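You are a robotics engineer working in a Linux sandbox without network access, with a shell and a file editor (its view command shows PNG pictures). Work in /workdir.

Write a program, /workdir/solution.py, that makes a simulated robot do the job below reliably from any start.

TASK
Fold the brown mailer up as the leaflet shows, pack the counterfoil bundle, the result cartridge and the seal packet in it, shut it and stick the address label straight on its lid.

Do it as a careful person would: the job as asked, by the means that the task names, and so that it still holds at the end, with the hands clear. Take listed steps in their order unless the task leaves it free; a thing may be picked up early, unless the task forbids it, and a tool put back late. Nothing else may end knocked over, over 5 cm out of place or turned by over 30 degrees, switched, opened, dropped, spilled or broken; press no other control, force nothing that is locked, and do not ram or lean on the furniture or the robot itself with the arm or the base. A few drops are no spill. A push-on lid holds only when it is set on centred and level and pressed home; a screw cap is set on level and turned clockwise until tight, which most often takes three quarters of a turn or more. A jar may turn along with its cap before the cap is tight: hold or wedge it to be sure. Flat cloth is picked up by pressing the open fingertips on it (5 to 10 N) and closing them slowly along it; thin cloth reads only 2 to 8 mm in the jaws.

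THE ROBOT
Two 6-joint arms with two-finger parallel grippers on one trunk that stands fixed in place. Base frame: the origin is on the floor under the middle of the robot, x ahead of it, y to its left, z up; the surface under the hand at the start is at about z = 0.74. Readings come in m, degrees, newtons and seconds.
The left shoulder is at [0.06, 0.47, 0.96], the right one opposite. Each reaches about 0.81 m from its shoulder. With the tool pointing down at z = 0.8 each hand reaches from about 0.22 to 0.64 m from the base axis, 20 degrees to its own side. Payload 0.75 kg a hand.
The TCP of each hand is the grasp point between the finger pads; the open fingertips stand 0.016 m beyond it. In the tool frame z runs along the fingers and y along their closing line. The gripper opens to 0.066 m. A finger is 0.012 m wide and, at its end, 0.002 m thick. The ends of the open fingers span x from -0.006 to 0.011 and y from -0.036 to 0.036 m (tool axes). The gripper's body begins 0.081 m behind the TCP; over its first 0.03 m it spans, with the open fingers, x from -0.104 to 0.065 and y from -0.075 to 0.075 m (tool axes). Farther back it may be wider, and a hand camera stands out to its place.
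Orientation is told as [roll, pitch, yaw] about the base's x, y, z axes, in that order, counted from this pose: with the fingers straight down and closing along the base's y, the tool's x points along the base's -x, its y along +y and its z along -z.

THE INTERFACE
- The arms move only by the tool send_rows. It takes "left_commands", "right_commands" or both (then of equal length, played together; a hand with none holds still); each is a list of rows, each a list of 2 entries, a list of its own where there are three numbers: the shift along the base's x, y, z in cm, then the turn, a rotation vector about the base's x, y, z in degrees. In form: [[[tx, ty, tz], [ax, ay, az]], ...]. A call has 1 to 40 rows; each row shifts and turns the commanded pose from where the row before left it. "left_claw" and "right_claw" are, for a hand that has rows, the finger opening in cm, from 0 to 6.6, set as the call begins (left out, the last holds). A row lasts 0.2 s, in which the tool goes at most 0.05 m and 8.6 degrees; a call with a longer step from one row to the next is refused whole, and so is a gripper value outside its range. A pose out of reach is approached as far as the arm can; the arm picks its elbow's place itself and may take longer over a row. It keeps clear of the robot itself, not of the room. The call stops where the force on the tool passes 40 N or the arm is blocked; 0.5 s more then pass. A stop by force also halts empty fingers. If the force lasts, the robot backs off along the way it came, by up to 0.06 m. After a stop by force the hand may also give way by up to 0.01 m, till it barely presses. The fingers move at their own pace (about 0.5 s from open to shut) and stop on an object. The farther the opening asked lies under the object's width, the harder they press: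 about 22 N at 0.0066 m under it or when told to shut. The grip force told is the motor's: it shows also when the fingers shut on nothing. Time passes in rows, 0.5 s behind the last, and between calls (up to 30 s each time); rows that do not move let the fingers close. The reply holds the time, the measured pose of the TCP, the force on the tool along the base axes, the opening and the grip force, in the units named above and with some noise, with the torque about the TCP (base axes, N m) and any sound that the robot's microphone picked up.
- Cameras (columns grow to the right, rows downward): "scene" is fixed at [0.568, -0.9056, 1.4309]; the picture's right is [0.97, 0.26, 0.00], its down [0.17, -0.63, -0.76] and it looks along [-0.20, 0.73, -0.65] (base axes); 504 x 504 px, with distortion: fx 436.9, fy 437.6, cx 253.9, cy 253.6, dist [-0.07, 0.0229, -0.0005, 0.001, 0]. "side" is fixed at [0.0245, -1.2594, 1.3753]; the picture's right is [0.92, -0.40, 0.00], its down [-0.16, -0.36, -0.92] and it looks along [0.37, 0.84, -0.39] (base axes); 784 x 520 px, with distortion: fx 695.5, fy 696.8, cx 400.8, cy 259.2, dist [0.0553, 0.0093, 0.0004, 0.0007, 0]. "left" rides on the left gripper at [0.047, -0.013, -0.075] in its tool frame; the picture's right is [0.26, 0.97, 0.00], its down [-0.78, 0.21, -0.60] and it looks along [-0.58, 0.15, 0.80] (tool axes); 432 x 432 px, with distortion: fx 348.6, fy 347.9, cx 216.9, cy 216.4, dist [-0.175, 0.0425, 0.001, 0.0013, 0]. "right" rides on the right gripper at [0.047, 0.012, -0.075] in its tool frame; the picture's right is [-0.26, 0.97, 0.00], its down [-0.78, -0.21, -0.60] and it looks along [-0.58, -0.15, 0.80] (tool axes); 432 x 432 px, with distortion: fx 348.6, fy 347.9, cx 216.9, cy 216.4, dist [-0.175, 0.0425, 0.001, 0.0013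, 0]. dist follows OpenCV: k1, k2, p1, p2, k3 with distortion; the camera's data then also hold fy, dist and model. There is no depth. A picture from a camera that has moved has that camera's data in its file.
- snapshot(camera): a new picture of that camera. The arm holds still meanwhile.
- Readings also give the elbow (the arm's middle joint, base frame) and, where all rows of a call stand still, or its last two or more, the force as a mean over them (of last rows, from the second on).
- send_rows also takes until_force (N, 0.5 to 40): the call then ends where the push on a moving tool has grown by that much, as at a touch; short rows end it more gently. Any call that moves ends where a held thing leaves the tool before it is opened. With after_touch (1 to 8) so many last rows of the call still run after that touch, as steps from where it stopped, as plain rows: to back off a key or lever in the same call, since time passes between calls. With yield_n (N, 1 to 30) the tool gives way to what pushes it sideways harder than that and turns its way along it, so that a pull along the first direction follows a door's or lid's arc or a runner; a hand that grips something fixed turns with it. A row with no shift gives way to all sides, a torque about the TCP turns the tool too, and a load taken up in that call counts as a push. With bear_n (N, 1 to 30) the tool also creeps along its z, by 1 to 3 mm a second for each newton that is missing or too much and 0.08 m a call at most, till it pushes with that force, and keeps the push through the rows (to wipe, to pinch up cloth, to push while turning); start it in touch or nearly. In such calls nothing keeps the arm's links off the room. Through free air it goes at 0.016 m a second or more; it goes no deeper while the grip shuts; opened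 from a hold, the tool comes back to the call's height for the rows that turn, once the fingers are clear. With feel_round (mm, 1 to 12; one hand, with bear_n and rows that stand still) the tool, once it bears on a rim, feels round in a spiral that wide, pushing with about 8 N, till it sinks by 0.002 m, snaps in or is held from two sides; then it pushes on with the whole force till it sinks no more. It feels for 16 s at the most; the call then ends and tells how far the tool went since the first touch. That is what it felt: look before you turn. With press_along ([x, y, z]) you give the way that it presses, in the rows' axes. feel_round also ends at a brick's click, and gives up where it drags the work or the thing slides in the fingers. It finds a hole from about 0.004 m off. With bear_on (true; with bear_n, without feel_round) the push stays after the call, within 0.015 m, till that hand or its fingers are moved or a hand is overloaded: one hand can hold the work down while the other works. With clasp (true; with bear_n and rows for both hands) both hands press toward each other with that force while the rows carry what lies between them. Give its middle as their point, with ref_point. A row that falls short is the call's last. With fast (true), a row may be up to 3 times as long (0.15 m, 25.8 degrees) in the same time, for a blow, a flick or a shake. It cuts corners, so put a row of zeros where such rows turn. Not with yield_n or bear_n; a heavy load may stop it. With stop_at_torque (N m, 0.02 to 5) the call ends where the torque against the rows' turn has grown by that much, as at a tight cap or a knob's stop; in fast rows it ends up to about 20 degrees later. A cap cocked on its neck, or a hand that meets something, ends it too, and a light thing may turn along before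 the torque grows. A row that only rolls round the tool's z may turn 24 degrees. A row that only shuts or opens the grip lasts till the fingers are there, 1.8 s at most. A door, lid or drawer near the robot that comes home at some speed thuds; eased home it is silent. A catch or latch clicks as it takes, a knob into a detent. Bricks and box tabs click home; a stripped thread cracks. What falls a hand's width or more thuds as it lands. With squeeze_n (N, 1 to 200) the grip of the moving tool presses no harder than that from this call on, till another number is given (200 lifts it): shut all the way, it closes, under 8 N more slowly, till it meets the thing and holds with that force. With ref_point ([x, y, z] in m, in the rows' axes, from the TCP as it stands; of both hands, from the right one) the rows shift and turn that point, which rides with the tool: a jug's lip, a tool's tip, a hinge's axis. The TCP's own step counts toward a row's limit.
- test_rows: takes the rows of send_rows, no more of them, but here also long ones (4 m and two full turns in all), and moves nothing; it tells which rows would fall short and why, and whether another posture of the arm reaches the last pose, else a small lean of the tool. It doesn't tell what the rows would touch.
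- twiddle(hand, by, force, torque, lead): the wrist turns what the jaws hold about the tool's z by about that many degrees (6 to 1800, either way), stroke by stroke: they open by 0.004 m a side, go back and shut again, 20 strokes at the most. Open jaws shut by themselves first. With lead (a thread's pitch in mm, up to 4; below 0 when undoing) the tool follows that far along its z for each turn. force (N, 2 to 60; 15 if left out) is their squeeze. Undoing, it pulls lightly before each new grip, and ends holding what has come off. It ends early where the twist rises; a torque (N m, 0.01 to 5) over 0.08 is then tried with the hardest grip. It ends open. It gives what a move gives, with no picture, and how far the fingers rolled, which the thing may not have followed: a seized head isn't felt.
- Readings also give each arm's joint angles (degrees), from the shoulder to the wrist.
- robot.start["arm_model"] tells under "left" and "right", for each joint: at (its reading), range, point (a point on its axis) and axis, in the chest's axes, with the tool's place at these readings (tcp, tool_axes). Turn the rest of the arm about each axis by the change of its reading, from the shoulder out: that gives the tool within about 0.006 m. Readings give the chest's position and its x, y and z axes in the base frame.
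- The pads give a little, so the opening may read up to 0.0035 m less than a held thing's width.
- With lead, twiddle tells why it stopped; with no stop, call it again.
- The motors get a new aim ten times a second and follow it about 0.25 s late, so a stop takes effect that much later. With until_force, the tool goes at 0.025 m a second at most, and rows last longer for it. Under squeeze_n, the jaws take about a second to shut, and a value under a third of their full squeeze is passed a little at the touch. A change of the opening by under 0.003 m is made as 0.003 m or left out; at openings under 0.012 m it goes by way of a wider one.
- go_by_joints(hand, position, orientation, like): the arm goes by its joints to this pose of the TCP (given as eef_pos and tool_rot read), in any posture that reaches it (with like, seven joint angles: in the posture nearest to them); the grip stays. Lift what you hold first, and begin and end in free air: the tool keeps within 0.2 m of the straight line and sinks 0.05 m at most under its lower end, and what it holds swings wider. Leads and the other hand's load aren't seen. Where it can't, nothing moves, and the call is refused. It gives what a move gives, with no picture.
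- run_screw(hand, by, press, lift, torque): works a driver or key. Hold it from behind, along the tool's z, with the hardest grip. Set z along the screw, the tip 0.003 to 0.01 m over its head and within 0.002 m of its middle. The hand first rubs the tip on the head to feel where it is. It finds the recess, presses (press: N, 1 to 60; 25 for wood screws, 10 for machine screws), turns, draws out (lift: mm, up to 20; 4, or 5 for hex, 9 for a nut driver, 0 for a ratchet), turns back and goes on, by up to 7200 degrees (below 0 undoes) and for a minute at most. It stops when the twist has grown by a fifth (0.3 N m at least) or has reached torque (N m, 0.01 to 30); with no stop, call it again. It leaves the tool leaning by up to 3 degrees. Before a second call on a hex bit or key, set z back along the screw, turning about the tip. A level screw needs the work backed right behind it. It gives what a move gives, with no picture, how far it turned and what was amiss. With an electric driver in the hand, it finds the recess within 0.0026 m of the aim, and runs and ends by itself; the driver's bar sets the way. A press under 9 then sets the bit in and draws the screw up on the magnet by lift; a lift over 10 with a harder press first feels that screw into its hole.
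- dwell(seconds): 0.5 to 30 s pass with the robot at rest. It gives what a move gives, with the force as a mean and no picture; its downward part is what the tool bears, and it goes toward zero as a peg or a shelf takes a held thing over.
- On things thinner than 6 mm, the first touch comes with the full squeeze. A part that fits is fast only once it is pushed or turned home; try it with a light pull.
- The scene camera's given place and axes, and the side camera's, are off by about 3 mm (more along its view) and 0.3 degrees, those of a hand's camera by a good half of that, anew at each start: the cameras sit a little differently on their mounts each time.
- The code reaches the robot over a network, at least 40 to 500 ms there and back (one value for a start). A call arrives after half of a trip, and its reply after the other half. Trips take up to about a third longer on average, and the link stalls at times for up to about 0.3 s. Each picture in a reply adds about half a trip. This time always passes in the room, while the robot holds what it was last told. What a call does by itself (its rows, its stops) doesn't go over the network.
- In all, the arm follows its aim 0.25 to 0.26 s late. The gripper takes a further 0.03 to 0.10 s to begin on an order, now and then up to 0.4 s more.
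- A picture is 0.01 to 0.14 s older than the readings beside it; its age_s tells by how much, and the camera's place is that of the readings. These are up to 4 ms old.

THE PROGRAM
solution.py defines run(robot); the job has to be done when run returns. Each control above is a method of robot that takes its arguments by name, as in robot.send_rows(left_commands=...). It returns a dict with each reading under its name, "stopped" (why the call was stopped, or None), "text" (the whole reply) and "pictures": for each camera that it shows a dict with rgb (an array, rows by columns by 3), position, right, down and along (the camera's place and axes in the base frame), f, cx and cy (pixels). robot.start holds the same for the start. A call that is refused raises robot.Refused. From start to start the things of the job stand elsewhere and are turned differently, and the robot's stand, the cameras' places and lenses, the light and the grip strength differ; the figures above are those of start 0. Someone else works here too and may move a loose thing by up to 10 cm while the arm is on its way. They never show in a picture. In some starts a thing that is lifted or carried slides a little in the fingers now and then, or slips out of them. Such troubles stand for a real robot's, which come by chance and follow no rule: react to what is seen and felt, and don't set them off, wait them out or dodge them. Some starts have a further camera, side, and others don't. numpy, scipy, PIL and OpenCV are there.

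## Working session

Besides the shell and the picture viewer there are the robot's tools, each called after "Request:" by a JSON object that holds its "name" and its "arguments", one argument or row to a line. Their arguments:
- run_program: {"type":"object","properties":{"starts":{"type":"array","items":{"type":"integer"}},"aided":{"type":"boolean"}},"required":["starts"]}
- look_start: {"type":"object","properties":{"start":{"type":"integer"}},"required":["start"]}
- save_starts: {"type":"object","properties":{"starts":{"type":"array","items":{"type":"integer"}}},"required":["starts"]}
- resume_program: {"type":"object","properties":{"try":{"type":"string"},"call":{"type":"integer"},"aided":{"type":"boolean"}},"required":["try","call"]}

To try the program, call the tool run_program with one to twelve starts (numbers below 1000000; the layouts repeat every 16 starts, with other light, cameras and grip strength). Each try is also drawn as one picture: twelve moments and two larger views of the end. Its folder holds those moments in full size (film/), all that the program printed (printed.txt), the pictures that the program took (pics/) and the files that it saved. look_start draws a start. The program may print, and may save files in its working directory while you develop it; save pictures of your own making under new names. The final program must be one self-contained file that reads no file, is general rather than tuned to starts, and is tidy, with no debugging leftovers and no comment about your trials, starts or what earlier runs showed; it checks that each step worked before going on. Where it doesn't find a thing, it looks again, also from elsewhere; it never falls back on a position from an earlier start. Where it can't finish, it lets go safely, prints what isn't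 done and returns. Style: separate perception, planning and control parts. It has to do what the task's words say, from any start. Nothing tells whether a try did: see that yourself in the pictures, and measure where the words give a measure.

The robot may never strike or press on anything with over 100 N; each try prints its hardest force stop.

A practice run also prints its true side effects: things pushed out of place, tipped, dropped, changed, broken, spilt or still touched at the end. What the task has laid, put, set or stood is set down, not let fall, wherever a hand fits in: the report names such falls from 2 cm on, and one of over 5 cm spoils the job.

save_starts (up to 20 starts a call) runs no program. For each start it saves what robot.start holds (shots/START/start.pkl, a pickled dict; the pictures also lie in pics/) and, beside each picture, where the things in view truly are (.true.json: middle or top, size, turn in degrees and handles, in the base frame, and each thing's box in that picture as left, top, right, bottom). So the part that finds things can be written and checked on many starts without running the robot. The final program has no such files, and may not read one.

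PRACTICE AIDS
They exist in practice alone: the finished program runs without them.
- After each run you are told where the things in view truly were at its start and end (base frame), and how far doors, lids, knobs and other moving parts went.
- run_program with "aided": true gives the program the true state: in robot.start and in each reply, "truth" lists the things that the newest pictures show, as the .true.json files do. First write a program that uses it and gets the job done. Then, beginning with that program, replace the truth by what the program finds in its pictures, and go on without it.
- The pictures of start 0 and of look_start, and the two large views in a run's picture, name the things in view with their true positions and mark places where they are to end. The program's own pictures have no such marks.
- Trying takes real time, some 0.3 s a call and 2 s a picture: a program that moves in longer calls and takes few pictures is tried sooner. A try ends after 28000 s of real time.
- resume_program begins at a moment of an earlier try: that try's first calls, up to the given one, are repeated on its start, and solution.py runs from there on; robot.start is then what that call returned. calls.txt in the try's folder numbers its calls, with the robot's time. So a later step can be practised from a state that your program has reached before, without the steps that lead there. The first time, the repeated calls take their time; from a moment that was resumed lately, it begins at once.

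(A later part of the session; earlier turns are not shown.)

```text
truly, at the start (base frame, m): brown mailer middle [0.345, -0.046, 0.741], turned -53.0 degrees; counterfoil bundle middle [0.44, 0.389, 0.748], turned -6.0 degrees; brown mailer inside top [0.349, -0.043, 0.743], turned -53.0 degrees; result cartridge middle [0.27, 0.313, 0.748], turned 54.0 degrees; seal packet middle [0.56, 0.235, 0.748], turned 133.0 degrees; address label middle [0.505, -0.373, 0.815], turned -70.0 degrees; brown mailer right outer wall middle [0.418, -0.142, 0.741], turned to -0.0 degrees (shut 90.0, open 0.0); brown mailer right wall top middle [0.44, -0.171, 0.741], turned to -0.0 degrees (shut 90.0, open 0.0); brown mailer right front ear middle [0.344, -0.181, 0.741], turned to -0.0 degrees (shut 90.0, open 0.0); brown mailer right inner wall middle [0.461, -0.199, 0.741], turned to -0.0 degrees (shut 90.0, open 0.0); brown mailer right back ear middle [0.476, -0.082, 0.741], turned to 0.0 degrees (shut 90.0, open 0.0); brown mailer front wall middle [0.279, -0.096, 0.741], turned to 0.0 degrees (shut 90.0, open 0.0); brown mailer back wall middle [0.413, 0.005, 0.741], turned to -0.0 degrees (shut 90.0, open 0.0); brown mailer right lid wing middle [0.539, -0.026, 0.741], turned to 0.0 degrees (shut 90.0, open 0.0); brown mailer left lid wing middle [0.417, 0.135, 0.741], turned to 0.0 degrees (shut 90.0, open 0.0); brown mailer left back ear middle [0.346, 0.09, 0.741], turned to 0.0 degrees (shut 90.0, open 0.0)
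truly, at the end (base frame, m): brown mailer middle [0.387, 0.002, 0.741], turned -89.0 degrees; counterfoil bundle middle [0.391, 0.0, 0.768], turned -179.0 degrees; brown mailer inside top [0.391, 0.002, 0.743], turned -89.0 degrees; result cartridge middle [0.387, 0.028, 0.751], turned 179.0 degrees; seal packet middle [0.39, -0.026, 0.751], turned -179.0 degrees; address label middle [0.391, -0.018, 0.806], turned -89.0 degrees; brown mailer left wall top middle [0.385, 0.087, 0.807], turned to 89.4 degrees (shut 90.0, open 0.0); brown mailer left outer wall middle [0.385, 0.091, 0.774], turned to 89.6 degrees (shut 90.0, open 0.0); brown mailer left front ear middle [0.355, 0.087, 0.773], turned to 89.4 degrees (shut 90.0, open 0.0); brown mailer right wall top middle [0.388, -0.083, 0.806], turned to 93.3 degrees (shut 90.0, open 0.0); brown mailer left inner wall middle [0.385, 0.084, 0.775], turned to 90.0 degrees (shut 90.0, open 0.0); brown mailer left back ear middle [0.413, 0.088, 0.772], turned to 89.5 degrees (shut 90.0, open 0.0); brown mailer left lid wing middle [0.387, 0.075, 0.781], turned to 99.9 degrees (shut 90.0, open 0.0); brown mailer right outer wall middle [0.388, -0.086, 0.774], turned to 89.6 degrees (shut 90.0, open 0.0); brown mailer right front ear middle [0.359, -0.084, 0.773], turned to 89.4 degrees (shut 90.0, open 0.0); brown mailer right inner wall middle [0.388, -0.079, 0.774], turned to 86.1 degrees (shut 90.0, open 0.0)
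truly, parts that move: brown mailer right outer wall turns from 90 (shut) to 0 (open) degrees: -0 at the start, -0 to 90.4 on the way, 89.6 at the end; brown mailer right wall top turns from 90 (shut) to 0 (open) degrees: -0 at the start, -0.1 to 98.9 on the way, 93.3 at the end; brown mailer right front ear turns from 90 (shut) to 0 (open) degrees: -0 at the start, -40.5 to 172 on the way, 89.4 at the end; brown mailer right inner wall turns from 90 (shut) to 0 (open) degrees: -0 at the start, -0 to 110.8 on the way, 86.1 at the end; brown mailer right back ear turns from 90 (shut) to 0 (open) degrees: 0 at the start, 0 to 172 on the way, 89.5 at the end; brown mailer front wall turns from 90 (shut) to 0 (open) degrees: 0 at the start, 0 to 150 on the way, 89.2 at the end; brown mailer back wall turns from 90 (shut) to 0 (open) degrees: -0 at the start, -0 to 91.2 on the way, 91.2 at the end; brown mailer right lid wing turns from 90 (shut) to 0 (open) degrees: 0 at the start, 0 to 172 on the way, 103.2 at the end
The mailer is folded, packed, shut and labelled.

start 109: the program ran to its end; ended at 1057 s after 544 calls; force stops 0; side effects: none; picture: runs/087_start109/film.png
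truly, at the start (base frame, m): brown mailer middle [0.42, -0.024, 0.741], turned 43.0 degrees; counterfoil bundle middle [0.442, 0.365, 0.748], turned -74.0 degrees; brown mailer inside top [0.418, -0.021, 0.743], turned 43.0 degrees; result cartridge middle [0.28, 0.377, 0.748], turned 41.0 degrees; seal packet middle [0.563, 0.278, 0.748], turned -127.0 degrees; address label middle [0.52, -0.289, 0.815], turned -53.0 degrees; brown mailer left outer wall middle [0.332, -0.106, 0.741], turned to -0.0 degrees (shut 90.0, open 0.0); brown mailer left wall top middle [0.305, -0.13, 0.741], turned to -0.0 degrees (shut 90.0, open 0.0); brown mailer left front ear middle [0.397, -0.158, 0.741], turned to -0.0 degrees (shut 90.0, open 0.0); brown mailer left inner wall middle [0.28, -0.154, 0.741], turned to -0.0 degrees (shut 90.0, open 0.0); brown mailer left back ear middle [0.285, -0.036, 0.741], turned to 0.0 degrees (shut 90.0, open 0.0); brown mailer front wall middle [0.477, -0.085, 0.741], turned to 0.0 degrees (shut 90.0, open 0.0); brown mailer back wall middle [0.363, 0.038, 0.741], turned to -0.0 degrees (shut 90.0, open 0.0); brown mailer left lid wing middle [0.234, 0.03, 0.741], turned to 0.0 degrees (shut 90.0, open 0.0); brown mailer lid middle [0.307, 0.098, 0.741], turned to -0.0 degrees (shut 90.0, open 0.0); brown mailer right lid wing middle [0.382, 0.167, 0.741], turned to 0.0 degrees (shut 90.0, open 0.0)
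truly, at the end (base frame, m): brown mailer middle [0.393, 0.001, 0.741], turned -89.0 degrees; counterfoil bundle middle [0.397, 0.001, 0.768], turned -179.0 degrees; brown mailer inside top [0.397, 0.001, 0.743], turned -89.0 degrees; result cartridge middle [0.394, 0.032, 0.751], turned 177.0 degrees; seal packet middle [0.396, -0.023, 0.751], turned -179.0 degrees; address label middle [0.397, -0.022, 0.806], turned -90.0 degrees; brown mailer left wall top middle [0.392, 0.086, 0.806], turned to 94.0 degrees (shut 90.0, open 0.0); brown mailer left outer wall middle [0.392, 0.09, 0.774], turned to 89.6 degrees (shut 90.0, open 0.0); brown mailer right wall top middle [0.394, -0.084, 0.806], turned to 93.1 degrees (shut 90.0, open 0.0); brown mailer left front ear middle [0.363, 0.086, 0.773], turned to 89.5 degrees (shut 90.0, open 0.0); brown mailer left inner wall middle [0.392, 0.083, 0.774], turned to 85.4 degrees (shut 90.0, open 0.0); brown mailer left back ear middle [0.42, 0.087, 0.772], turned to 89.5 degrees (shut 90.0, open 0.0); brown mailer left lid wing middle [0.394, 0.074, 0.781], turned to 99.4 degrees (shut 90.0, open 0.0); label feeder middle [0.556, -0.261, 0.777], turned -53.0 degrees; brown mailer right outer wall middle [0.394, -0.087, 0.774], turned to 89.6 degrees (shut 90.0, open 0.0); brown mailer right front ear middle [0.365, -0.084, 0.773], turned to 89.4 degrees (shut 90.0, open 0.0)
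truly, parts that move: brown mailer left outer wall turns from 90 (shut) to 0 (open) degrees: -0 at the start, -0 to 90.4 on the way, 89.6 at the end; brown mailer left wall top turns from 90 (shut) to 0 (open) degrees: -0 at the start, -0.2 to 99.5 on the way, 94 at the end; brown mailer left front ear turns from 90 (shut) to 0 (open) degrees: -0 at the start, -27.9 to 172 on the way, 89.5 at the end; brown mailer left inner wall turns from 90 (shut) to 0 (open) degrees: -0 at the start, -0 to 110.7 on the way, 85.4 at the end; brown mailer left back ear turns from 90 (shut) to 0 (open) degrees: 0 at the start, 0 to 172 on the way, 89.5 at the end; brown mailer front wall turns from 90 (shut) to 0 (open) degrees: 0 at the start, 0 to 146.8 on the way, 89.2 at the end; brown mailer back wall turns from 90 (shut) to 0 (open) degrees: -0 at the start, -0 to 91.2 on the way, 91.2 at the end; brown mailer left lid wing turns from 90 (shut) to 0 (open) degrees: 0 at the start, 0 to 172 on the way, 99.4 at the end
The mailer is folded, packed, shut and labelled.
```

```bash
cd /workdir && ls runs/087_start102 && cat runs/087_start102/printed.txt && cat runs/087_start102/calls.txt | cut -c1-220 | head -140
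```

```text
calls.txt
film
film.png
pics
printed.txt
solution.py
Gave up because "park" did not work in 6 tries. Not done: making room on the bench, laying out the blank, raising the front wall, turning the ears in, raising the back wall, rolling the right side in, rolling the left side in, packing the three things, folding the flaps of the lid, shutting the lid, sticking on the address label
1 1.0 s go_by_joints
2 1.8 s go_by_joints
3 4.4 s send_rows
4 4.6 s snapshot
5 4.8 s snapshot
6 6.8 s send_rows
7 7.0 s snapshot
8 7.2 s snapshot
9 10.0 s send_rows
10 10.1 s snapshot
11 10.3 s snapshot
12 12.4 s send_rows
13 12.5 s snapshot
14 12.7 s snapshot
15 14.8 s send_rows
16 14.9 s snapshot
17 15.1 s snapshot
18 17.1 s send_rows
19 17.2 s snapshot
20 17.4 s snapshot
21 21.3 s send_rows
22 21.4 s snapshot
23 21.6 s snapshot
24 25.3 s send_rows
25 25.4 s snapshot
26 25.6 s snapshot
27 25.8 s snapshot
28 40.1 s send_rows
29 44.8 s send_rows
30 44.9 s snapshot
31 48.2 s send_rows
32 48.3 s snapshot
33 49.8 s send_rows
34 52.0 s send_rows
35 53.0 s send_rows
36 54.9 s send_rows
37 55.0 s snapshot
38 56.3 s send_rows
39 56.4 s snapshot
40 58.1 s send_rows
41 60.8 s send_rows
42 63.6 s send_rows
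43 63.7 s snapshot
44 65.8 s send_rows
45 66.8 s send_rows
46 69.1 s send_rows
47 70.3 s send_rows
48 73.5 s send_rows
49 74.5 s send_rows
50 78.4 s send_rows
51 78.5 s snapshot
52 79.6 s send_rows
53 80.8 s send_rows
54 81.9 s send_rows
55 82.7 s send_rows
56 83.7 s send_rows
57 84.8 s send_rows
58 85.6 s send_rows
59 86.4 s go_by_joints
60 87.8 s send_rows
61 88.8 s send_rows
62 92.2 s send_rows
63 93.0 s send_rows
64 93.9 s go_by_joints
65 94.7 s send_rows
66 95.5 s go_by_joints
67 96.5 s send_rows
68 98.7 s send_rows
69 98.8 s snapshot
70 100.0 s send_rows
71 102.4 s send_rows
72 103.5 s send_rows
73 107.3 s send_rows
74 107.4 s snapshot
75 108.7 s send_rows
76 109.7 s send_rows
77 110.5 s send_rows
78 111.4 s send_rows
79 112.4 s send_rows
80 113.4 s send_rows
81 114.3 s send_rows
82 115.1 s go_by_joints
83 116.5 s send_rows
84 117.5 s send_rows
85 120.9 s send_rows
86 121.7 s send_rows
87 122.6 s go_by_joints
88 123.4 s send_rows
89 124.2 s go_by_joints
90 125.1 s send_rows
91 127.3 s send_rows
92 127.4 s snapshot
93 128.6 s send_rows
94 131.0 s send_rows
95 132.1 s send_rows
96 135.9 s send_rows
97 136.0 s snapshot
98 137.2 s send_rows
99 138.3 s send_rows
100 139.1 s send_rows
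101 139.9 s send_rows
102 141.0 s send_rows
103 142.0 s send_rows
104 142.8 s send_rows
105 143.7 s go_by_joints
106 145.1 s send_rows
107 146.1 s send_rows
108 149.5 s send_rows
109 150.3 s send_rows
110 151.1 s go_by_joints
111 152.0 s send_rows
112 152.8 s go_by_joints
113 153.6 s send_rows
114 154.5 s send_rows
115 155.5 s send_rows
116 156.3 s send_rows
117 157.1 s go_by_joints
118 158.0 s send_rows
119 158.8 s go_by_joints
120 159.7 s send_rows
121 160.5 s go_by_joints
122 161.3 s send_rows
123 162.1 s go_by_joints
```

View /workdir/runs/087_start102/film.png

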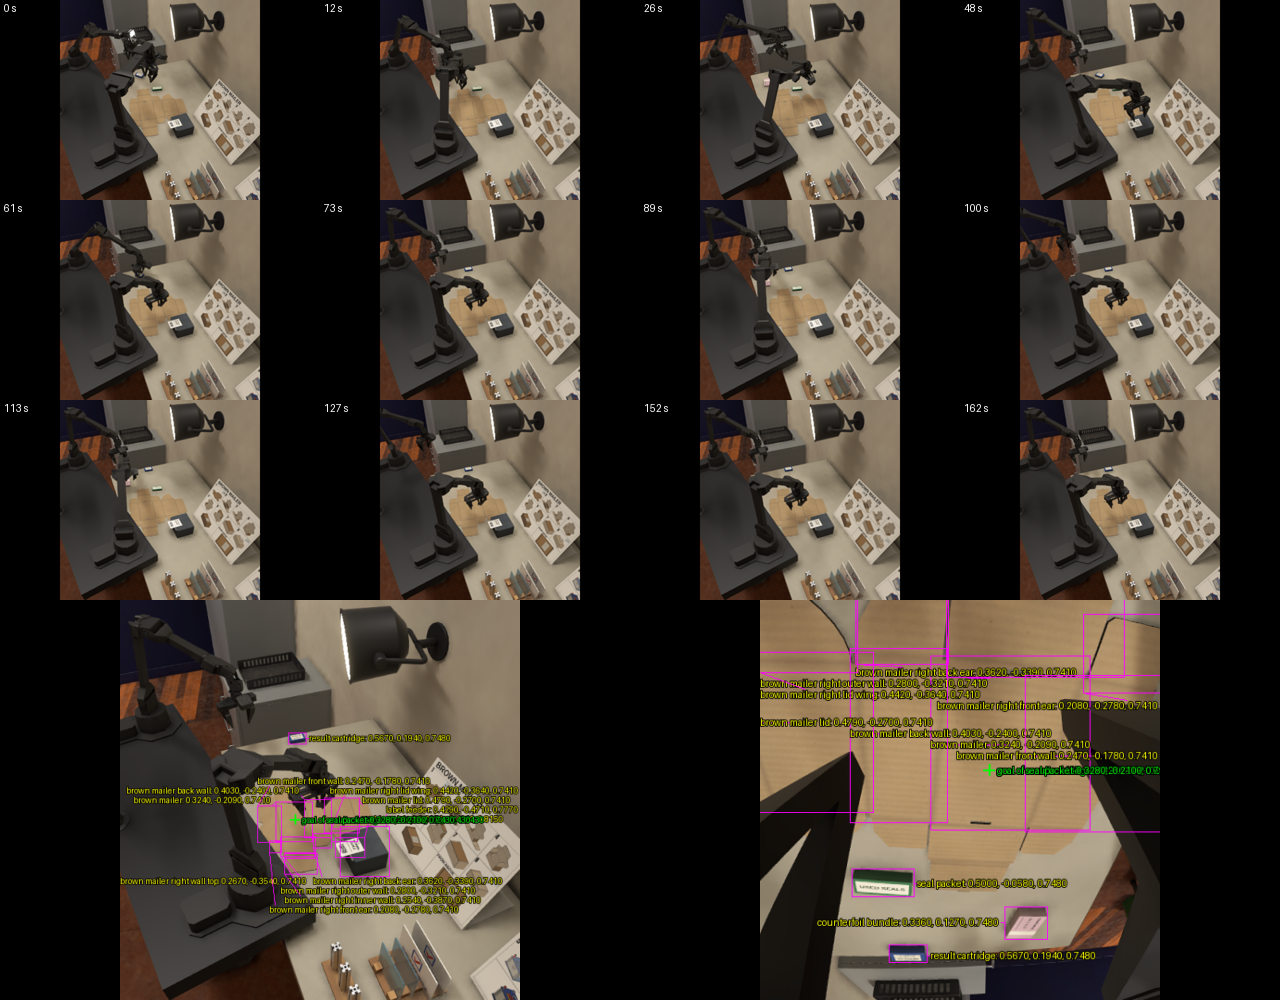

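```bash
cd /workdir && wc -l src/*.py && cat src/7_pack.py
```

```text
   142 src/0_head.py
   126 src/1_model.py
   267 src/2_see.py
   104 src/3_track.py
   146 src/3b_things.py
    80 src/4_plan.py
   174 src/4b_bench.py
   246 src/5_control.py
   692 src/6_job.py
   131 src/7_pack.py
   143 src/8_label.py
   103 src/9_run.py
  2354 total
class Packer(Worker):
    """Carries the three things out of the way, and into the box."""

    def reach_for(self, thing, carry):
        """Comes down on a thing and follows it by eye; False if it lies elsewhere."""
        hand, arm = carry.hand, self.rig.arms[carry.hand]
        self.stand_by(OTHER[hand])
        if norm(arm.aim.p - carry.over_start(75).p) > 130:
            way = [arm.lifted(aim, 95) for aim in (arm.aim, *carry.round_the_lid()[::-1])]
            self.travel(hand, [aim for aim in way if arm.posture(aim) is not None])
        for height in (75, 30):
            self.travel(hand, [carry.over_start(height)], FULL_OPENING)
            seen = self.things[thing] = find_thing(thing, [self.rig.view(hand)], carry.start.p)
            if seen and abs(wrapped(seen.yaw - carry.start.yaw)) > 90:
                seen *= HALF_TURN
            if not seen or norm(carry.start.change_to(seen)) > 20:
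                return False
            carry.start = seen
        return True

    def take(self, thing, carry):
        self.rig.move({carry.hand: [carry.over_start(0).shifted(20 * Z), carry.over_start(0)]},
                      min(FULL_OPENING, thing.size[0] + 22), step=8)
        self.rig.grip([carry.hand], 0, rest=3, squeeze_n=GENTLE_GRIP)
        return self.holds(carry.hand, thing)

    def put_down(self, thing, carry):
        hand = carry.hand
        self.rig.move({hand: carry.path()}, step=18, twist=6, rest=1)
        held = self.rig.arms[hand].tips * carry.grip.inverse()
        put = carry.put.shifted(-(slide_in_grip(thing, self.rig.view(hand), held) or 0)
                                * carry.goal.R[:, 1])
        if carry.box:
            beside, over = Aim(carry.box.outer((130 * SIDE[hand], 0, 82)),
                               put.R), put.shifted((82 - put.p[2]) * Z)
            self.rig.move({hand: [beside, over, over, put.shifted(12 * Z)]}, step=16)
        self.rig.move({hand: put.shifted(-Z)}, step=5, rest=1)
        self.things[thing] = carry.goal

    def holds(self, hand, thing):
        return abs(self.rig.arms[hand].opening - thing.size[0]) < 7

    def lower(self, thing, hand):
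        """Brings a thing that is still held straight down till it rests."""
        if self.holds(hand, thing):
            aim = self.aim(hand)
            self.go(hand, aim.shifted((4 - aim.p[2]) * Z), step=5, until_force=12)

    def release(self, thing, hand):
        arm = self.rig.arms[hand]
        self.rig.grip([hand], min(FULL_OPENING, max(thing.size[0], arm.opening) + 7), squeeze_n=200)
        self.go(hand, [self.aim(hand).shifted(20 * Z), self.above(hand, 85)], step=12)

    def carry(self, thing, carry):
        """Moves a thing as planned; False if it was not found there or not caught."""
        if not self.reach_for(thing, carry):
            return False
        caught = self.take(thing, carry)
        if caught:
            self.things[thing] = None
            try:
                self.put_down(thing, carry)
            except Stopped:
                self.lower(thing, carry.hand)
                raise
        self.release(thing, carry.hand)
        return caught

    def look_at_bench(self, spot):
        """A picture of a place on the bench, in a list; an empty one if no hand gets there."""
        for hand, spin in product(sorted(SIDE, key=lambda hand: -SIDE[hand] * spot[0]),
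                                  (60, 20, 100)):
            look = looking_at(hand, at_height(spot, 0), hand_axes(hand, 0, 0, spin), 330)
            if self.rig.arms[hand].trouble([look], self.obstacles()) < 2:
                self.stand_by(OTHER[hand])
                self.travel(hand, [self.above(hand, 170).within(self.place), look], FULL_OPENING)
                return [self.rig.view(hand)]
        return []

    def search(self, thing, views=()):
        """Where a thing was last seen or, if it is lost, where it shows now."""
        views, visited = list(views), []
        while not self.things[thing]:
            spots = [spot for spot in (views and glimpses(thing, views)) + list(SEARCH_SPOTS)
                     if all(norm(spot - other) > 40 for other in visited)]
            if not spots:
                break
            visited.append(spots[0])
            views += self.look_at_bench(spots[0])
            self.things[thing] = find_thing(thing, views[-1:])
        self.things[thing] = self.things[thing] or find_thing(thing, [self.rig.view('scene')])
        if not self.things[thing]:
            raise Failure(f'the {thing.name} is not to be found')
        return self.things[thing]

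    def park(self, thing):
        """Sets a thing down beside the work, where it can be taken for packing."""
        pose, box, arms = self.search(thing), self.plan.work_place, self.rig.arms
        lying = {other: pose for other, pose in self.things.items() if pose}
        now, later = self.obstacles(), mailer_rims({'back wall': 90}, box)
        for spot in self.plan.parking_spots(thing, lying):
            if (norm(pose.change_to(spot)) > 20
                and Carry.easiest(arms, later, spot, box * SLOTS[thing], box)
                    and (carry := Carry.easiest(arms, now, pose, spot))):
                return self.carry(thing, carry)
        raise Failure(f'there is no room for the {thing.name}')

    def lies_in_box(self, thing):
        self.stand_by('left')
        self.go('right', [self.aside('right'),
                          looking_at('right', vec(5, 5, 20), hand_axes('right', 0, -30, 180), 205)],
                FULL_OPENING, rest=1)
        view = self.rig.view('right')
        self.go('right', self.aside('right'))
        inside = self.place.outer(at_height(grid_about((0, 0), 78, 1)[30:-30], 25))
        return view.from_above(colour_mask(thing, view), inside).sum() > 300

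    def pack(self, thing):
        if not self.things[thing] and self.lies_in_box(thing):
            return True
        self.locate()
        carry = Carry.easiest(self.rig.arms, self.obstacles(), self.search(thing),
                              self.place * SLOTS[thing], self.place)
        if not carry:
            self.park(thing)
        elif self.carry(thing, carry):
            self.things[thing] = None
            return self.lies_in_box(thing)
        return False
```

```bash
cd /workdir && cat src/0_head.py src/4b_bench.py src/5_control.py
```

```text
"""Fold the brown mailer, pack the three things, shut it and stick the address label on its lid.

Lengths are in mm, angles in degrees and forces in N. Places are given in the bench frame: x to
the robot's right, y ahead of it, z up from the bench top. The mailer's own frame has its origin
under the middle of its base, x toward its right side and y toward its lid.
"""
import re
from collections import namedtuple
from contextlib import suppress
from copy import copy
from itertools import product

import cv2
import numpy as np
from scipy.ndimage import (distance_transform_edt, gaussian_filter, gaussian_filter1d,
                           gaussian_gradient_magnitude, map_coordinates, maximum_filter)
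from scipy.spatial.transform import Rotation


class Failure(Exception):
    """A step could not be done."""


# --------------------------------------------------------------------------------------------
# Geometry
# --------------------------------------------------------------------------------------------

X, Y, Z = np.eye(3)
ZERO = np.zeros(3)


def vec(*parts):
    return np.array(parts, float)


def norm(v):
    return np.linalg.norm(v, axis=-1)


def unit(v):
    v = np.asarray(v, float)
    return v / np.maximum(norm(v), 1e-12)[..., None]


def cos_sin(angle):
    return vec(np.cos(np.radians(angle)), np.sin(np.radians(angle)))


def angle_of(x, y):
    return np.degrees(np.arctan2(y, x))


def wrapped(angle, period=360):
    return (angle + period / 2) % period - period / 2


def turn(vector):
    """Rotation matrix of a rotation vector."""
    return cv2.Rodrigues(np.radians(np.asarray(vector, float)))[0]


def turn_vector(matrix):
    return np.degrees(Rotation.from_matrix(matrix).as_rotvec())


class Pose:
    """A frame: its origin p and its axes, the columns of R."""

    def __init__(self, p, R=np.eye(3)):
        self.p, self.R = np.asarray(p, float), R

    @classmethod
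    def flat(cls, x, y, yaw, z=0):
        return cls((x, y, z), turn(yaw * Z))

    @property
    def yaw(self):
        return angle_of(*self.R[:2, 0])

    def __mul__(self, inner):
        return Pose(self.p + self.R @ inner.p, self.R @ inner.R)

    def inverse(self):
        return Pose(-self.p @ self.R, self.R.T)

    def outer(self, points):
        return np.asarray(points, float) @ self.R.T + self.p

    def inner(self, points):
        return (np.asarray(points, float) - self.p) @ self.R

    def nudged(self, change):
        """This frame shifted along and turned about its own axes."""
        return self * Pose(change[:3], turn(change[3:]))

    def change_to(self, other):
        between = self.inverse() * other
        return np.r_[between.p, turn_vector(between.R)]


def at_height(points, z):
    points = np.asarray(points, float)
    return np.concatenate([points, np.full(points.shape[:-1] + (1,), float(z))], -1)


def mirrored(half):
    return half + [(-x, y) for x, y in half[::-1]]


def rectangle(left, right, near, far):
    return vec((right, far), (right, near), (left, near), (left, far))


def along_edges(corners, spacing, closed=True):
    """Points spread along a polyline, and the line's direction at each."""
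    corners = np.asarray(corners, float)
    ends = np.roll(corners, -1, 0) if closed else corners[1:]
    points, ways = [], []
    for a, b in zip(corners, ends):
        count = int(norm(b - a) / spacing)
        if count >= 2:
            points += [a + (b - a) * (k + .5) / count for k in range(count)]
            ways += [unit(b - a)] * count
    return np.array(points), np.array(ways)


def robust_fit(misfit, start, tolerance, restraint=1e-9):
    """Gauss-Newton steps in which misfits beyond a tolerance count less, and a restraint draws
    the values to zero. Gives the best values, their misfits and the Jacobian."""
    values = np.array(start, float)
    for _ in range(2):
        off = misfit(values)
        slopes = np.array([misfit(values + d) - off for d in 1e-3 * np.eye(len(values))]).T / 1e-3
        step = np.zeros(len(values))
        for power in (.5, .5, .5, .5, .5, .5, .75, .75, 1, 1, 1, 1):
            weighted = slopes.T / (1 + ((off + slopes @ step) / tolerance)**2)**power
            step = -np.linalg.solve(weighted @ slopes + restraint * np.eye(len(values)),
                                    weighted @ off + restraint * values)
        values = values + step
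    return values, misfit(values), slopes


# --------------------------------------------------------------------------------------------
# Planning: where on the bench to fold, and where to put things that are in the way
# --------------------------------------------------------------------------------------------

FINGER_ROOM = vec(*mirrored([(80, 285), (145, 200), (145, 115), (172, 105), (175, 62), (235, 58),
                             (258, 20), (258, -35), (235, -58), (175, -62), (170, -110),
                             (90, -145)]))
HAND_ROOM = vec(*mirrored([(75, 277), (135, 190), (140, 110), (225, 95), (228, 20), (320, 12),
                           (320, -32), (265, -75), (135, -115)]))
SCOOP_SPOTS = vec(*mirrored([(143, 74), (236, -10), (60, -51)]))
FRONT_SPOTS = vec(*mirrored([(45, -122)]))
ON_BLANK = at_height(mirrored([(0, 165), (95, 165), (110, 85),
                               (150, 15), (108, -82), (45, -95)]), 0)
ON_LID = at_height(mirrored([(68, 0)]), 63)
SLOTS = {CARTRIDGE: Pose((-22, 2, CARD)), PACKET: Pose((27, 2, CARD)),
         BUNDLE: Pose((0, 2, CARD + CARTRIDGE.size[2]))}
LABEL_SPOT = Pose((22, 0, 67))
HALF_TURN = Pose.flat(0, 0, 180)


def laid(points, places):
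    """The points of a plane shape, laid at each of the places (x, y, yaw)."""
    x, y, yaw = np.moveaxis(np.asarray(places, float)[..., None, :], -1, 0)
    (c, n), (u, v) = cos_sin(yaw), np.asarray(points).T[:2]
    return np.stack([x + c * u - n * v, y + n * u + c * v], -1)


def rim_of(outline):
    return np.vstack([outline, along_edges(outline, 15)[0]])


def depth_in(cells):
    """How far each cell of the map lies inside a region; negative outside it."""
    return MAP_CELL * (distance_transform_edt(cells) - distance_transform_edt(~cells))


def lack(depth, points, margin):
    """The cost of points that lie less deep in a region than they should."""
    return np.maximum(0, margin - sample(depth, (points - MAP[0, 0]) / MAP_CELL).min(-1))**2 / 16


def mailer_rims(angles, place):
    poses = panel_poses(angles, place)
    return np.vstack([poses[name].outer(points[::3]) for name, (points, _) in RIMS.items()])


def hand_clearance(aim, points):
    local = aim.inner(points)[:, None]
    return norm(np.maximum(0,
                           np.maximum(HAND_BLOCKS[:, 0] - local, local - HAND_BLOCKS[:, 1]))).min()


def best_drag(arm, spots, start, goal):
    """The path on which a hand presses on one of the mailer's spots and drags it toward a goal."""
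    twist = np.clip(wrapped(goal.yaw - start.yaw), -50, 50)

    def path(spot, tilt):
        def at(part, height, push=ZERO):
            frame = Pose(start.p + part * (goal.p - start.p), turn((part - .5) * twist * Z))
            return Aim(frame.outer(spot + height * Z), frame.R @ hand_axes(arm.hand, tilt), push)

        return ([at(0, 85), at(0, 14), at(0, 4, -9 * Z)]
                + [at(part, 4, 5 * unit(at(part + .01, 4).p - at(part, 4).p) - 9 * Z)
                   for part in (.02, .25, .5, .75, 1)] + [at(1, 12), at(1, 60)])

    def cost(choice):
        (x, y, _), tilt = choice
        leverage = SIDE[arm.hand] * x - .7 * abs(y - 10)
        return arm.trouble(path(*choice)) + (tilt / 30)**2 - leverage / 25

    spots = spots @ turn((start.yaw + twist / 2) * Z).T
    own_side = SIDE[arm.hand] * spots[:, 0]
    return path(*min(product(spots[own_side >= min(50, own_side.max())], (10, 22, 36, 45)),
                     key=cost))


class BenchPlan:
    """The place at which the front wall is raised, the blank's route to it, and the place for
    the rest of the work."""

    def __init__(self, bare, label, blank):
        feeder, sheet = (label.outer(at_height(outline, 0)) for outline in (FEEDER, LABEL))
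        standing = cells_within(feeder) | (~bare & (np.cumsum(bare, 0) > 0))
        self.on_bench, self.free = depth_in(bare), depth_in(~standing)
        self.off_feeder = depth_in(~cells_within(feeder, sheet))
        self.front_place = self.best_place(vec(0, 402, 0), 105, 386, FRONT_SPOTS, BLANK)
        self.work_place = self.best_place(vec(0, 372, 0), 60, 332, SCOOP_SPOTS, HAND_ROOM)
        way = self.best_way(vec(*blank.p[:2], blank.yaw), self.front_place.p)
        self.route = [Pose.flat(*stop) for stop in way]
        passed = np.linspace(np.vstack([(*blank.p[:2], blank.yaw), way[:-1]]), way,
                             12).reshape(-1, 3)
        self.aside = depth_in(~cells_within(*laid(BLANK, passed), *laid(
            FINGER_ROOM, np.linspace(self.front_place.p, self.work_place.p, 4))))

    def best_place(self, wanted, sideways, nearest, spots, room):
        places = np.mgrid[-sideways:sideways + 1:5, nearest:wanted[1] + 25:4, 0:1].reshape(3, -1).T
        cost = (norm((places - wanted) / (50, 30, 1))**2
                + lack(self.on_bench, laid(spots, places), 6)
                + lack(self.free, laid(rim_of(BLANK), places), 5)
                + lack(self.off_feeder, laid(rim_of(room), places), 14))
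        return Pose.flat(*places[cost.argmin()])

    def best_way(self, start, goal):
        """The stops (x, y, yaw) of a slide on which the blank meets nothing that stands."""
        vias = np.mgrid[-120:121:20, 300:441:20, 0:1.1:.25].reshape(3, -1).T * (1, 1, start[2])
        vias = np.vstack([goal, vias])
        passed = np.vstack([np.linspace(start, vias, 11)[1:], np.linspace(vias, goal, 11)[1:]])
        margin = min(12, *sample(self.free, (laid(rim_of(BLANK), [start, goal]) - MAP[0, 0])
                                 / MAP_CELL).min(1))
        cost = (lack(self.free, laid(rim_of(BLANK), passed), margin).max(0)
                + lack(self.on_bench, laid([(-95, 0), (95, 0)], vias * (1, 1, 0)), 30)
                + (norm(vias - start) + norm(vias - goal)) / 100 + .5 * (vias != goal).any(1))
        ends = [start, vias[cost.argmin()], goal][:3 if cost.argmin() else 2]
        return np.vstack([np.linspace(a, b, 2 + int(abs(b[2] - a[2]) / 48))[1:]
                          for a, b in zip(ends, ends[1:])])

    def in_the_way(self, thing, pose):
        return lack(self.aside, pose.outer(rim_of(footprint(thing)))[:, :2], 6) > 0

    def parking_spots(self, thing, poses):
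        """Spots for a thing beside the work, the best first."""
        spots = np.mgrid[-500:501:10, 230:681:10, 0:180:15].reshape(3, -1).T
        spots = spots[sample(self.aside, (spots[:, :2] - MAP[0, 0]) / MAP_CELL) > 20]
        others = [pose.outer(footprint(other, 8))
                  for other, pose in poses.items() if other != thing]
        rims = laid(rim_of(footprint(thing)), spots)
        cost = (lack(self.aside, rims, 18) + 2 * lack(self.on_bench, rims, 14)
                + lack(self.free, rims, 50) / 20
                + lack(depth_in(~cells_within(*others)), rims, 24)
                + lack(self.off_feeder, rims, 100) / 10
                + norm(spots[:, :2] - poses[thing].p[:2]) / 100
                + abs(wrapped(spots[:, 2] - poses[thing].yaw, 180)) / 200)
        return (Pose.flat(*spots[k]) for k in np.argsort(cost) if cost[k] < 20)


class Carry:
    """How a hand takes a thing from one pose to another; into a box, if its place is given."""

    def __init__(self, hand, tilt, lean, start, goal, box):
        self.hand, self.start, self.goal, self.box = hand, start, goal, box
        self.catch = Aim((4 + abs(tilt) / 4) * Z, hand_axes(hand, tilt, lean, 180))
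        self.grip = Aim(self.catch.p, hand_axes(hand, 0, lean, 180))
        self.put = self.grip.within(goal)

    @classmethod
    def easiest(cls, arms, obstacles, start, goal, box=None):
        """The carry whose one grip serves best at both ends, or None."""
        leans = (-15, -19) if box else (0, -15, 15, -30, 30)
        starts, goals = [start, start * HALF_TURN], [goal] if box else [goal, goal * HALF_TURN]
        best, least = None, np.inf
        for hand, tilt, lean, *ends in product(SIDE, (0, 8, -8), leans, starts, goals):
            carry, cost = cls(hand, tilt, lean, *ends, box), (lean / 30)**2 + (tilt / 8)**2
            path = [carry.over_start(75), carry.over_start(0)] + carry.path()
            if cost < least and (cost := cost + arms[hand].trouble(path, obstacles)) < least:
                best, least = carry, cost
        return best

    def over_start(self, height):
        """The aim so high over the thing from which the hand's camera sees all of it."""
        return self.catch.shifted(height * vec(0, .25, 1)).within(self.start)

    def round_the_lid(self, height=32):
        if not self.box:
            return []
        s, (x, y, _) = SIDE[self.hand], self.box.inner(self.start.p)
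        behind = Aim(self.box.outer((s * max(s * x, 270), y - 30, height)), self.over_start(0).R)
        return [behind] * int(y > 40) + [Aim(self.box.outer((250 * s, -15, height)), self.put.R)]

    def path(self):
        """The low way from the start to over the goal, or to the side of the box."""
        end = self.box.outer((165 * SIDE[self.hand], -5, 32)) if self.box else self.put.p + 28 * Z
        return [self.over_start(0).shifted(28 * Z)] + self.round_the_lid() + [Aim(end, self.put.R)]


# --------------------------------------------------------------------------------------------
# Control: moving the fingertips along paths, with pushes
# --------------------------------------------------------------------------------------------

JOINT_STIFFNESS = np.radians(vec(150, 275, 227, 60, 116, 60)) * 1000    # N mm a degree
TOOL_DOWN = np.diag([-1., 1, -1])
ROW_LIMITS = vec(4.9, 8.5)                  # cm and degrees
PUSH_PER_ROW = 4


class Stopped(Failure):
    """A move could not be made to its end."""


def sag_and_friction(q):
    """By how much the joints give under the arm's weight, and by how much they trail."""
    reach = (UPPER_ARM * cos_sin(q[1] + UPPER_CRANK)[1] + FOREARM * cos_sin(q[1] + q[2])[1]) / 1000
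    return vec(0, 2.65 * reach, .2, 0, .1, 0), vec(.15, .13 + 1.6 * reach, .39, .27, .2, .15)


def swing(a, b):
    """The shortest turn that takes the fingers' direction from one pose to another."""
    axis = np.cross(a.R[:, 2], b.R[:, 2])
    return unit(axis) * angle_of(a.R[:, 2] @ b.R[:, 2], norm(axis))


class Arm:
    """One arm's readings, its aim, and the command that makes its soft joints meet that aim."""

    def __init__(self, hand, calibration, reply):
        self.hand, self.calibration, self.shut = hand, calibration, False
        self.read(reply)
        self.forget_aim()

    def read(self, reply):
        def reading(name):
            return np.array(reply[f'{self.hand}_{name}'], float)

        axes = Rotation.from_euler('xyz', reading('tool_rot'), degrees=True).as_matrix() @ TOOL_DOWN
        q = joint_angles(self.hand, ROBOT * Pose(1000 * reading('eef_pos'), axes))
        self.q = np.delete(reading('joint angles'), 2) if q is None else q
        self.force = ROBOT.R @ reading('contact_force')
        self.opening = 1000 * reading('grip_width')

    def tips_at(self, q, push=ZERO):
        tips = self.calibration.tcp(self.hand, q) * TIPS
        return Aim(tips.p, tips.R, push)

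    @property
    def tips(self):
        return self.tips_at(self.q)

    def forget_aim(self):
        self.command = ROBOT.inverse() * tcp_pose(self.hand, self.q - sag_and_friction(self.q)[0])
        self.aim_q, self.push, self.moving = self.q, ZERO, np.zeros(6)

    @property
    def aim(self):
        return self.tips_at(self.aim_q, self.push)

    def posture(self, tips):
        """The joint readings with the fingertips at a pose, or None where they can't be."""
        q = joint_angles(self.hand,
                         self.calibration.feet[self.hand].inverse() * tips * TIPS.inverse())
        if q is not None:
            q = q - self.calibration.joints[self.hand]
            if q[2] > 22 and 6 < q[4] < 122 and max(abs(q[3]), abs(q[5])) < 173:
                return q
        return None

    def reach(self, tips):
        q = self.posture(tips)
        if q is None:
            raise Stopped(f'the {self.hand} hand cannot reach {tips.p.round()}')
        return q

    def way_to(self, goal):
        """The shift, swing and roll from the aim to a goal; the roll suits the last joint."""
        start = self.aim
        tilt = swing(start, goal)
        roll = turn_vector((turn(tilt) @ start.R).T @ goal.R)[2]
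        by_joint = SIDE[self.hand] * (self.reach(goal)[5] - self.aim_q[5])
        return goal.p - start.p, tilt, by_joint + wrapped(roll - by_joint)

    def rows_needed(self, goal, step, twist):
        shift, tilt, roll = self.way_to(goal)
        return int(np.ceil(max(1, norm(shift) / step, np.hypot(norm(tilt), roll) / twist,
                               norm(goal.push - self.push) / PUSH_PER_ROW) - 1e-3))

    def aims_to(self, goal, count):
        start = self.aim
        shift, tilt, roll = self.way_to(goal)
        return [Aim(start.p + t * shift, turn(t * tilt) @ start.R @ turn(t * roll * Z),
                    start.push + t * (goal.push - start.push))
                for t in np.arange(1, count + 1) / count]

    def way_by_joints(self, goal):
        """Aims on which the joints turn evenly, kept above the straight line."""
        aims = map(self.tips_at, np.linspace(self.aim_q, self.reach(goal), 11))
        heights = np.linspace(self.aim.p[2], goal.p[2],
                              11) + 25 * cos_sin(np.linspace(0, 180, 11))[1]
        return [self.lifted(aim, height) for aim, height in zip(aims, heights)][1:-1] + [goal]

    def lifted(self, aim, height):
        """An aim lifted to a height, and drawn toward the shoulder if the arm is too short."""
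        aim = aim.shifted(max(0, height - aim.p[2]) * Z)
        out = stretch(self.hand, aim)
        return aim.shifted(-max(0, norm(out) + 2 - FULL_STRETCH) * unit(out * (1, 1, 0)))

    def trouble(self, path, obstacles=PLATFORM):
        """How near a path comes to the joints' limits and to obstacles; infinite if it can't be."""
        if any(self.posture(aim) is None for aim in path):
            return np.inf
        arm, worst = copy(self), 0
        arm.aim_q = self.posture(path[0])
        for goal in path:
            for aim in arm.aims_to(goal, arm.rows_needed(goal, 30, 10)):
                q = arm.posture(aim)
                if q is None or q[1] > 67 or q[4] < 9:
                    return np.inf
                gap = min(hand_clearance(aim, obstacles) + 4,
                          hand_clearance(tcp_pose(self.hand, q) * TIPS, PLATFORM))
                if gap < 7:
                    return np.inf
                excess = np.r_[abs(q[1:] - (0, 88, 0, 65, 0)) - (58, 48, 150, 40, 150), 20 - gap]
                arm.aim_q, worst = q, max(worst, norm(np.maximum(excess, 0) / 15)**2)
        return worst

    def row(self, aim):
        q = self.reach(aim)
        self.moving = np.clip(self.moving + (q - self.aim_q) / .1, -1, 1)
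        self.aim_q, self.push = q, aim.push
        tcp, points, axes = arm_chain(self.hand, q)
        strain = np.cross(axes, tcp.outer(TIPS.p) - points) @ aim.push / JOINT_STIFFNESS
        sag, friction = sag_and_friction(q)
        wanted = ROBOT.inverse() * tcp_pose(self.hand, q - sag + friction * self.moving + strain)
        shift = np.round((wanted.p - self.command.p) / 10, 2)
        twist = np.round(turn_vector(wanted.R @ self.command.R.T), 1)
        self.command = Pose(self.command.p + 10 * shift, turn(twist) @ self.command.R)
        return shift, twist


class Rig:
    """Both arms and the cameras."""

    def __init__(self, robot):
        self.robot, self.calibration, self.clicked = robot, Calibration(), False
        self.arms = {hand: Arm(hand, self.calibration, robot.start) for hand in SIDE}

    def read(self, reply):
        self.clicked |= 'click' in reply['text']
        for arm in self.arms.values():
            arm.read(reply)

    def anchor(self, hand):
        """Gives a free arm a known command where it stands."""
        arm = self.arms[hand]
        q = arm.q
        command = ROBOT.inverse() * tcp_pose(hand, q - sag_and_friction(q)[0])
        position = np.round(command.p / 1000, 4)
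        angles = Rotation.from_matrix(command.R @ TOOL_DOWN).as_euler('xyz', True).round(1)
        with suppress(self.robot.Refused):
            self.read(self.robot.go_by_joints(hand=hand, position=position.tolist(),
                                              orientation=angles.tolist(),
                                              like=np.insert(q, 2, 0).round(1).tolist()))
            arm.forget_aim()
            axes = Rotation.from_euler('xyz', angles, degrees=True).as_matrix() @ TOOL_DOWN
            arm.aim_q, arm.command = q, Pose(1000 * position, axes)

    def plan(self, paths, step, twist):
        """The hands' aims for each row."""
        arms, steps = {hand: copy(self.arms[hand]) for hand in paths}, []
        for k in range(max(map(len, paths.values()))):
            goals = {hand: eased(hand, path[min(k, len(path) - 1)]) for hand, path in paths.items()}
            count = max(arms[hand].rows_needed(goal, step, twist) for hand, goal in goals.items())
            for aims in zip(*(arms[hand].aims_to(goal, count) for hand, goal in goals.items())):
                steps.append(dict(zip(paths, aims)))
                for hand, aim in steps[-1].items():
                    arms[hand].aim_q, arms[hand].push = arms[hand].reach(aim), aim.push
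        return steps

    def send(self, steps, options):
        """Sends as many steps as one call takes. Gives those not done, and why the call stopped."""
        rows, origins = {hand: [] for hand in steps[0]}, []
        for k, aims in enumerate(steps):
            if len(origins) > 37:
                break
            shifts = np.array([self.arms[hand].row(aim) for hand, aim in aims.items()])
            pieces = 1 + int((norm(shifts) // ROW_LIMITS).max())
            origins += [k] * pieces
            for hand, shift in zip(aims, shifts):
                rows[hand] += [(shift / pieces).tolist()] * pieces
        reply = self.robot.send_rows(**{f'{hand}_commands': rows[hand] for hand in rows}, **options)
        self.read(reply)
        stop = reply['stopped']
        if not stop and max(map(float, re.findall(r'short by ([\d.]+) m', reply['text'])),
                            default=0) > .008:
            raise Stopped('a move fell short')
        row = re.search(r'row (\d+)', stop or '')
        return steps[origins[min(int(row[1]), len(origins)) - 1] if row else origins[-1] + 1:], stop

    def move(self, paths, opening=None, step=30, twist=7, rest=0, **options):
        """Takes hands through their aims together, at most step and twist to a row. Card that
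        slides out of moving or open fingers stops the robot; then the move is taken up again."""
        steps = self.plan({hand: np.ravel(path) for hand, path in paths.items()}, step, twist)
        steps += steps[-1:] * rest
        for hand in paths if opening is not None else ():
            options[f'{hand}_claw'], self.arms[hand].shut = float(opening) / 10, opening == 0
        harmless = [f'({hand} hand): the held thing left' for hand, arm in self.arms.items()
                    if f'{hand}_claw' in options or not arm.shut]
        stops = 0
        while steps:
            steps, stop = self.send(steps, options)
            options.pop('squeeze_n', None)
            if stop:
                stops += 1
                steps = [{hand: aims.get(hand, arm.aim) for hand, arm in self.arms.items()}
                         for aims in steps]
                for arm in self.arms.values():
                    arm.forget_aim()
                if stops > 3 or not any(words in stop for words in harmless):
                    raise Stopped(stop)
                if steps:
                    steps[:1] = self.plan({hand: [aim] for hand, aim in steps[0].items()},
                                          step, twist)

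    def allows(self, hand, path):
        """Whether the robot finds a path clear of itself."""
        arm = copy(self.arms[hand])
        rows = [[part.tolist() for part in arm.row(aim)] for aim in path]
        return 'short by' not in self.robot.test_rows(**{f'{hand}_commands': rows})['text']

    def grip(self, hands, opening, **options):
        self.move({hand: self.arms[hand].aim for hand in hands}, opening, **options)

    def wait(self, seconds):
        self.read(self.robot.dwell(seconds=seconds))

    def view(self, camera):
        picture = self.robot.snapshot(camera=camera)['pictures'][camera]
        view = View(camera, picture, self.arms[camera].q if camera in SIDE else None)
        view.pose = self.calibration.camera_pose(view)
        view.bench_tint = self.calibration.bench_tints.get(camera, view.bench_tint)
        return view
```

```bash
cd /workdir && cat build && ./build x4 && ls runs/087_start102/pics runs/087_start102/film && cat src/9_run.py
```

```text
#!/bin/bash
cd /workdir; if [ -z "$1" ]; then cat src/*.py > solution.py; else cat src/*.py dev/harness.py $(for a in "$@"; do echo dev/$a.py; done) > solution.py; fi; python3 -m py_compile solution.py
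runs/087_start102/film:
00_0s.png
01_12s.png
02_26s.png
03_48s.png
04_61s.png
05_73s.png
06_89s.png
07_100s.png
08_113s.png
09_127s.png
10_152s.png
11_162s.png

runs/087_start102/pics:
000_left.json
000_left.png
000_right.json
000_right.png
000_scene.json
000_scene.png
000_side.json
000_side.png
004_left.json
004_left.png
005_right.json
005_right.png
008_left.json
008_left.png
009_right.json
009_right.png
011_left.json
011_left.png
012_right.json
012_right.png
015_left.json
015_left.png
016_right.json
016_right.png
018_left.json
018_left.png
019_right.json
019_right.png
021_left.json
021_left.png
022_right.json
022_right.png
025_left.json
025_left.png
026_right.json
026_right.png
029_left.json
029_left.png
030_right.json
030_right.png
031_scene.json
031_scene.png
035_right.json
035_right.png
038_right.json
038_right.png
044_left.json
044_left.png
046_left.json
046_left.png
051_left.json
051_left.png
061_right.json
061_right.png
084_left.json
084_left.png
091_right.json
091_right.png
113_left.json
113_left.png
119_right.json
119_right.png
class Job(Folder, Packer, Labeller):
    """The steps in their order, each tried again till it is seen to have worked."""

    def survey(self):
        """Calibrates the arms on the flat blank, finds everything and plans the bench."""
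        self.place = WORK_PLACE
        views = self.look_round(SURVEY_LOOKS + CALIBRATION_LOOKS) + [self.rig.view('scene')]
        blank = self.rig.calibration.see_blank(views)
        if not blank:
            return False
        self.place = blank
        self.things = {thing: find_thing(thing, views) for thing in THINGS}
        self.both(self.lookout)
        self.label = self.search_label(views[1:4:2] + views[-1:])
        covered = cells_within(blank.outer(at_height(BLANK, 0)),
                               *(self.search(thing, views).outer(footprint(thing, 12))
                                 for thing in THINGS))
        self.plan = BenchPlan(bare_bench(views, covered), self.label, blank)
        return True

    def recalibrate(self):
        self.rig.calibration.see_blank(self.look_round(CALIBRATION_LOOKS))

    def make_room(self):
        for hand in SIDE:
            self.rig.anchor(hand)
        self.insist(self.survey)
        for thing in sorted(THINGS, key=lambda thing: -abs(self.things[thing].p[0])):
            if self.plan.in_the_way(thing, self.things[thing]):
                self.insist(self.park, thing, tries=6)

    def set_out(self):
        for stop in self.plan.route[:-1]:
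            self.slide_to(stop, 20)
        self.slide_to(self.plan.front_place)
        self.recalibrate()

    def fold_front(self):
        self.insist(self.raise_front)
        self.slide_to(self.plan.work_place)

    def fold_ears(self):
        for hand in SIDE:
            self.insist(self.fold_back_ear, hand)
        for hand in reversed(SIDE):
            self.insist(self.fold_front_ear, hand)
            self.insist(self.loosen_side, hand)

    def fold_back(self):
        self.insist(self.raise_back)

    def fold_right(self):
        self.fold_side('right')

    def fold_left(self):
        self.insist(self.hold_wall, 'right')
        self.let_go('left')
        self.locate(['left'])
        self.fold_side('left')
        self.let_go('right')

    def pack_things(self):
        for thing in THINGS:
            self.insist(self.pack, thing, tries=7)

    def flaps(self):
        self.insist(self.fold_lid_flaps, self.nearer_hand)

    def shut(self):
        self.insist(self.tuck_in, self.nearer_hand)
        self.insist(self.press_lid, self.nearer_hand)

    def address(self):
        self.insist(self.stick_label, tries=4)
        self.insist(self.smooth_label, tries=2)

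    def steps(self):
        return [(self.make_room, 'making room on the bench'),
                (self.set_out, 'laying out the blank'),
                (self.fold_front, 'raising the front wall'),
                (self.fold_ears, 'turning the ears in'),
                (self.fold_back, 'raising the back wall'),
                (self.fold_right, 'rolling the right side in'),
                (self.fold_left, 'rolling the left side in'),
                (self.pack_things, 'packing the three things'),
                (self.flaps, 'folding the flaps of the lid'),
                (self.shut, 'shutting the lid'),
                (self.address, 'sticking on the address label')]


def run(robot):
    job = Job(robot)
    steps = job.steps()
    try:
        while steps:
            steps[0][0]()
            steps.pop(0)
        print('The mailer is folded, packed, shut and labelled.')
    except (Failure, ValueError, robot.Refused) as trouble:
        print(f'Gave up because {trouble}. Not done:', ', '.join(name for _, name in steps))
    finally:
        with suppress(robot.Refused):
            job.withdraw()
```

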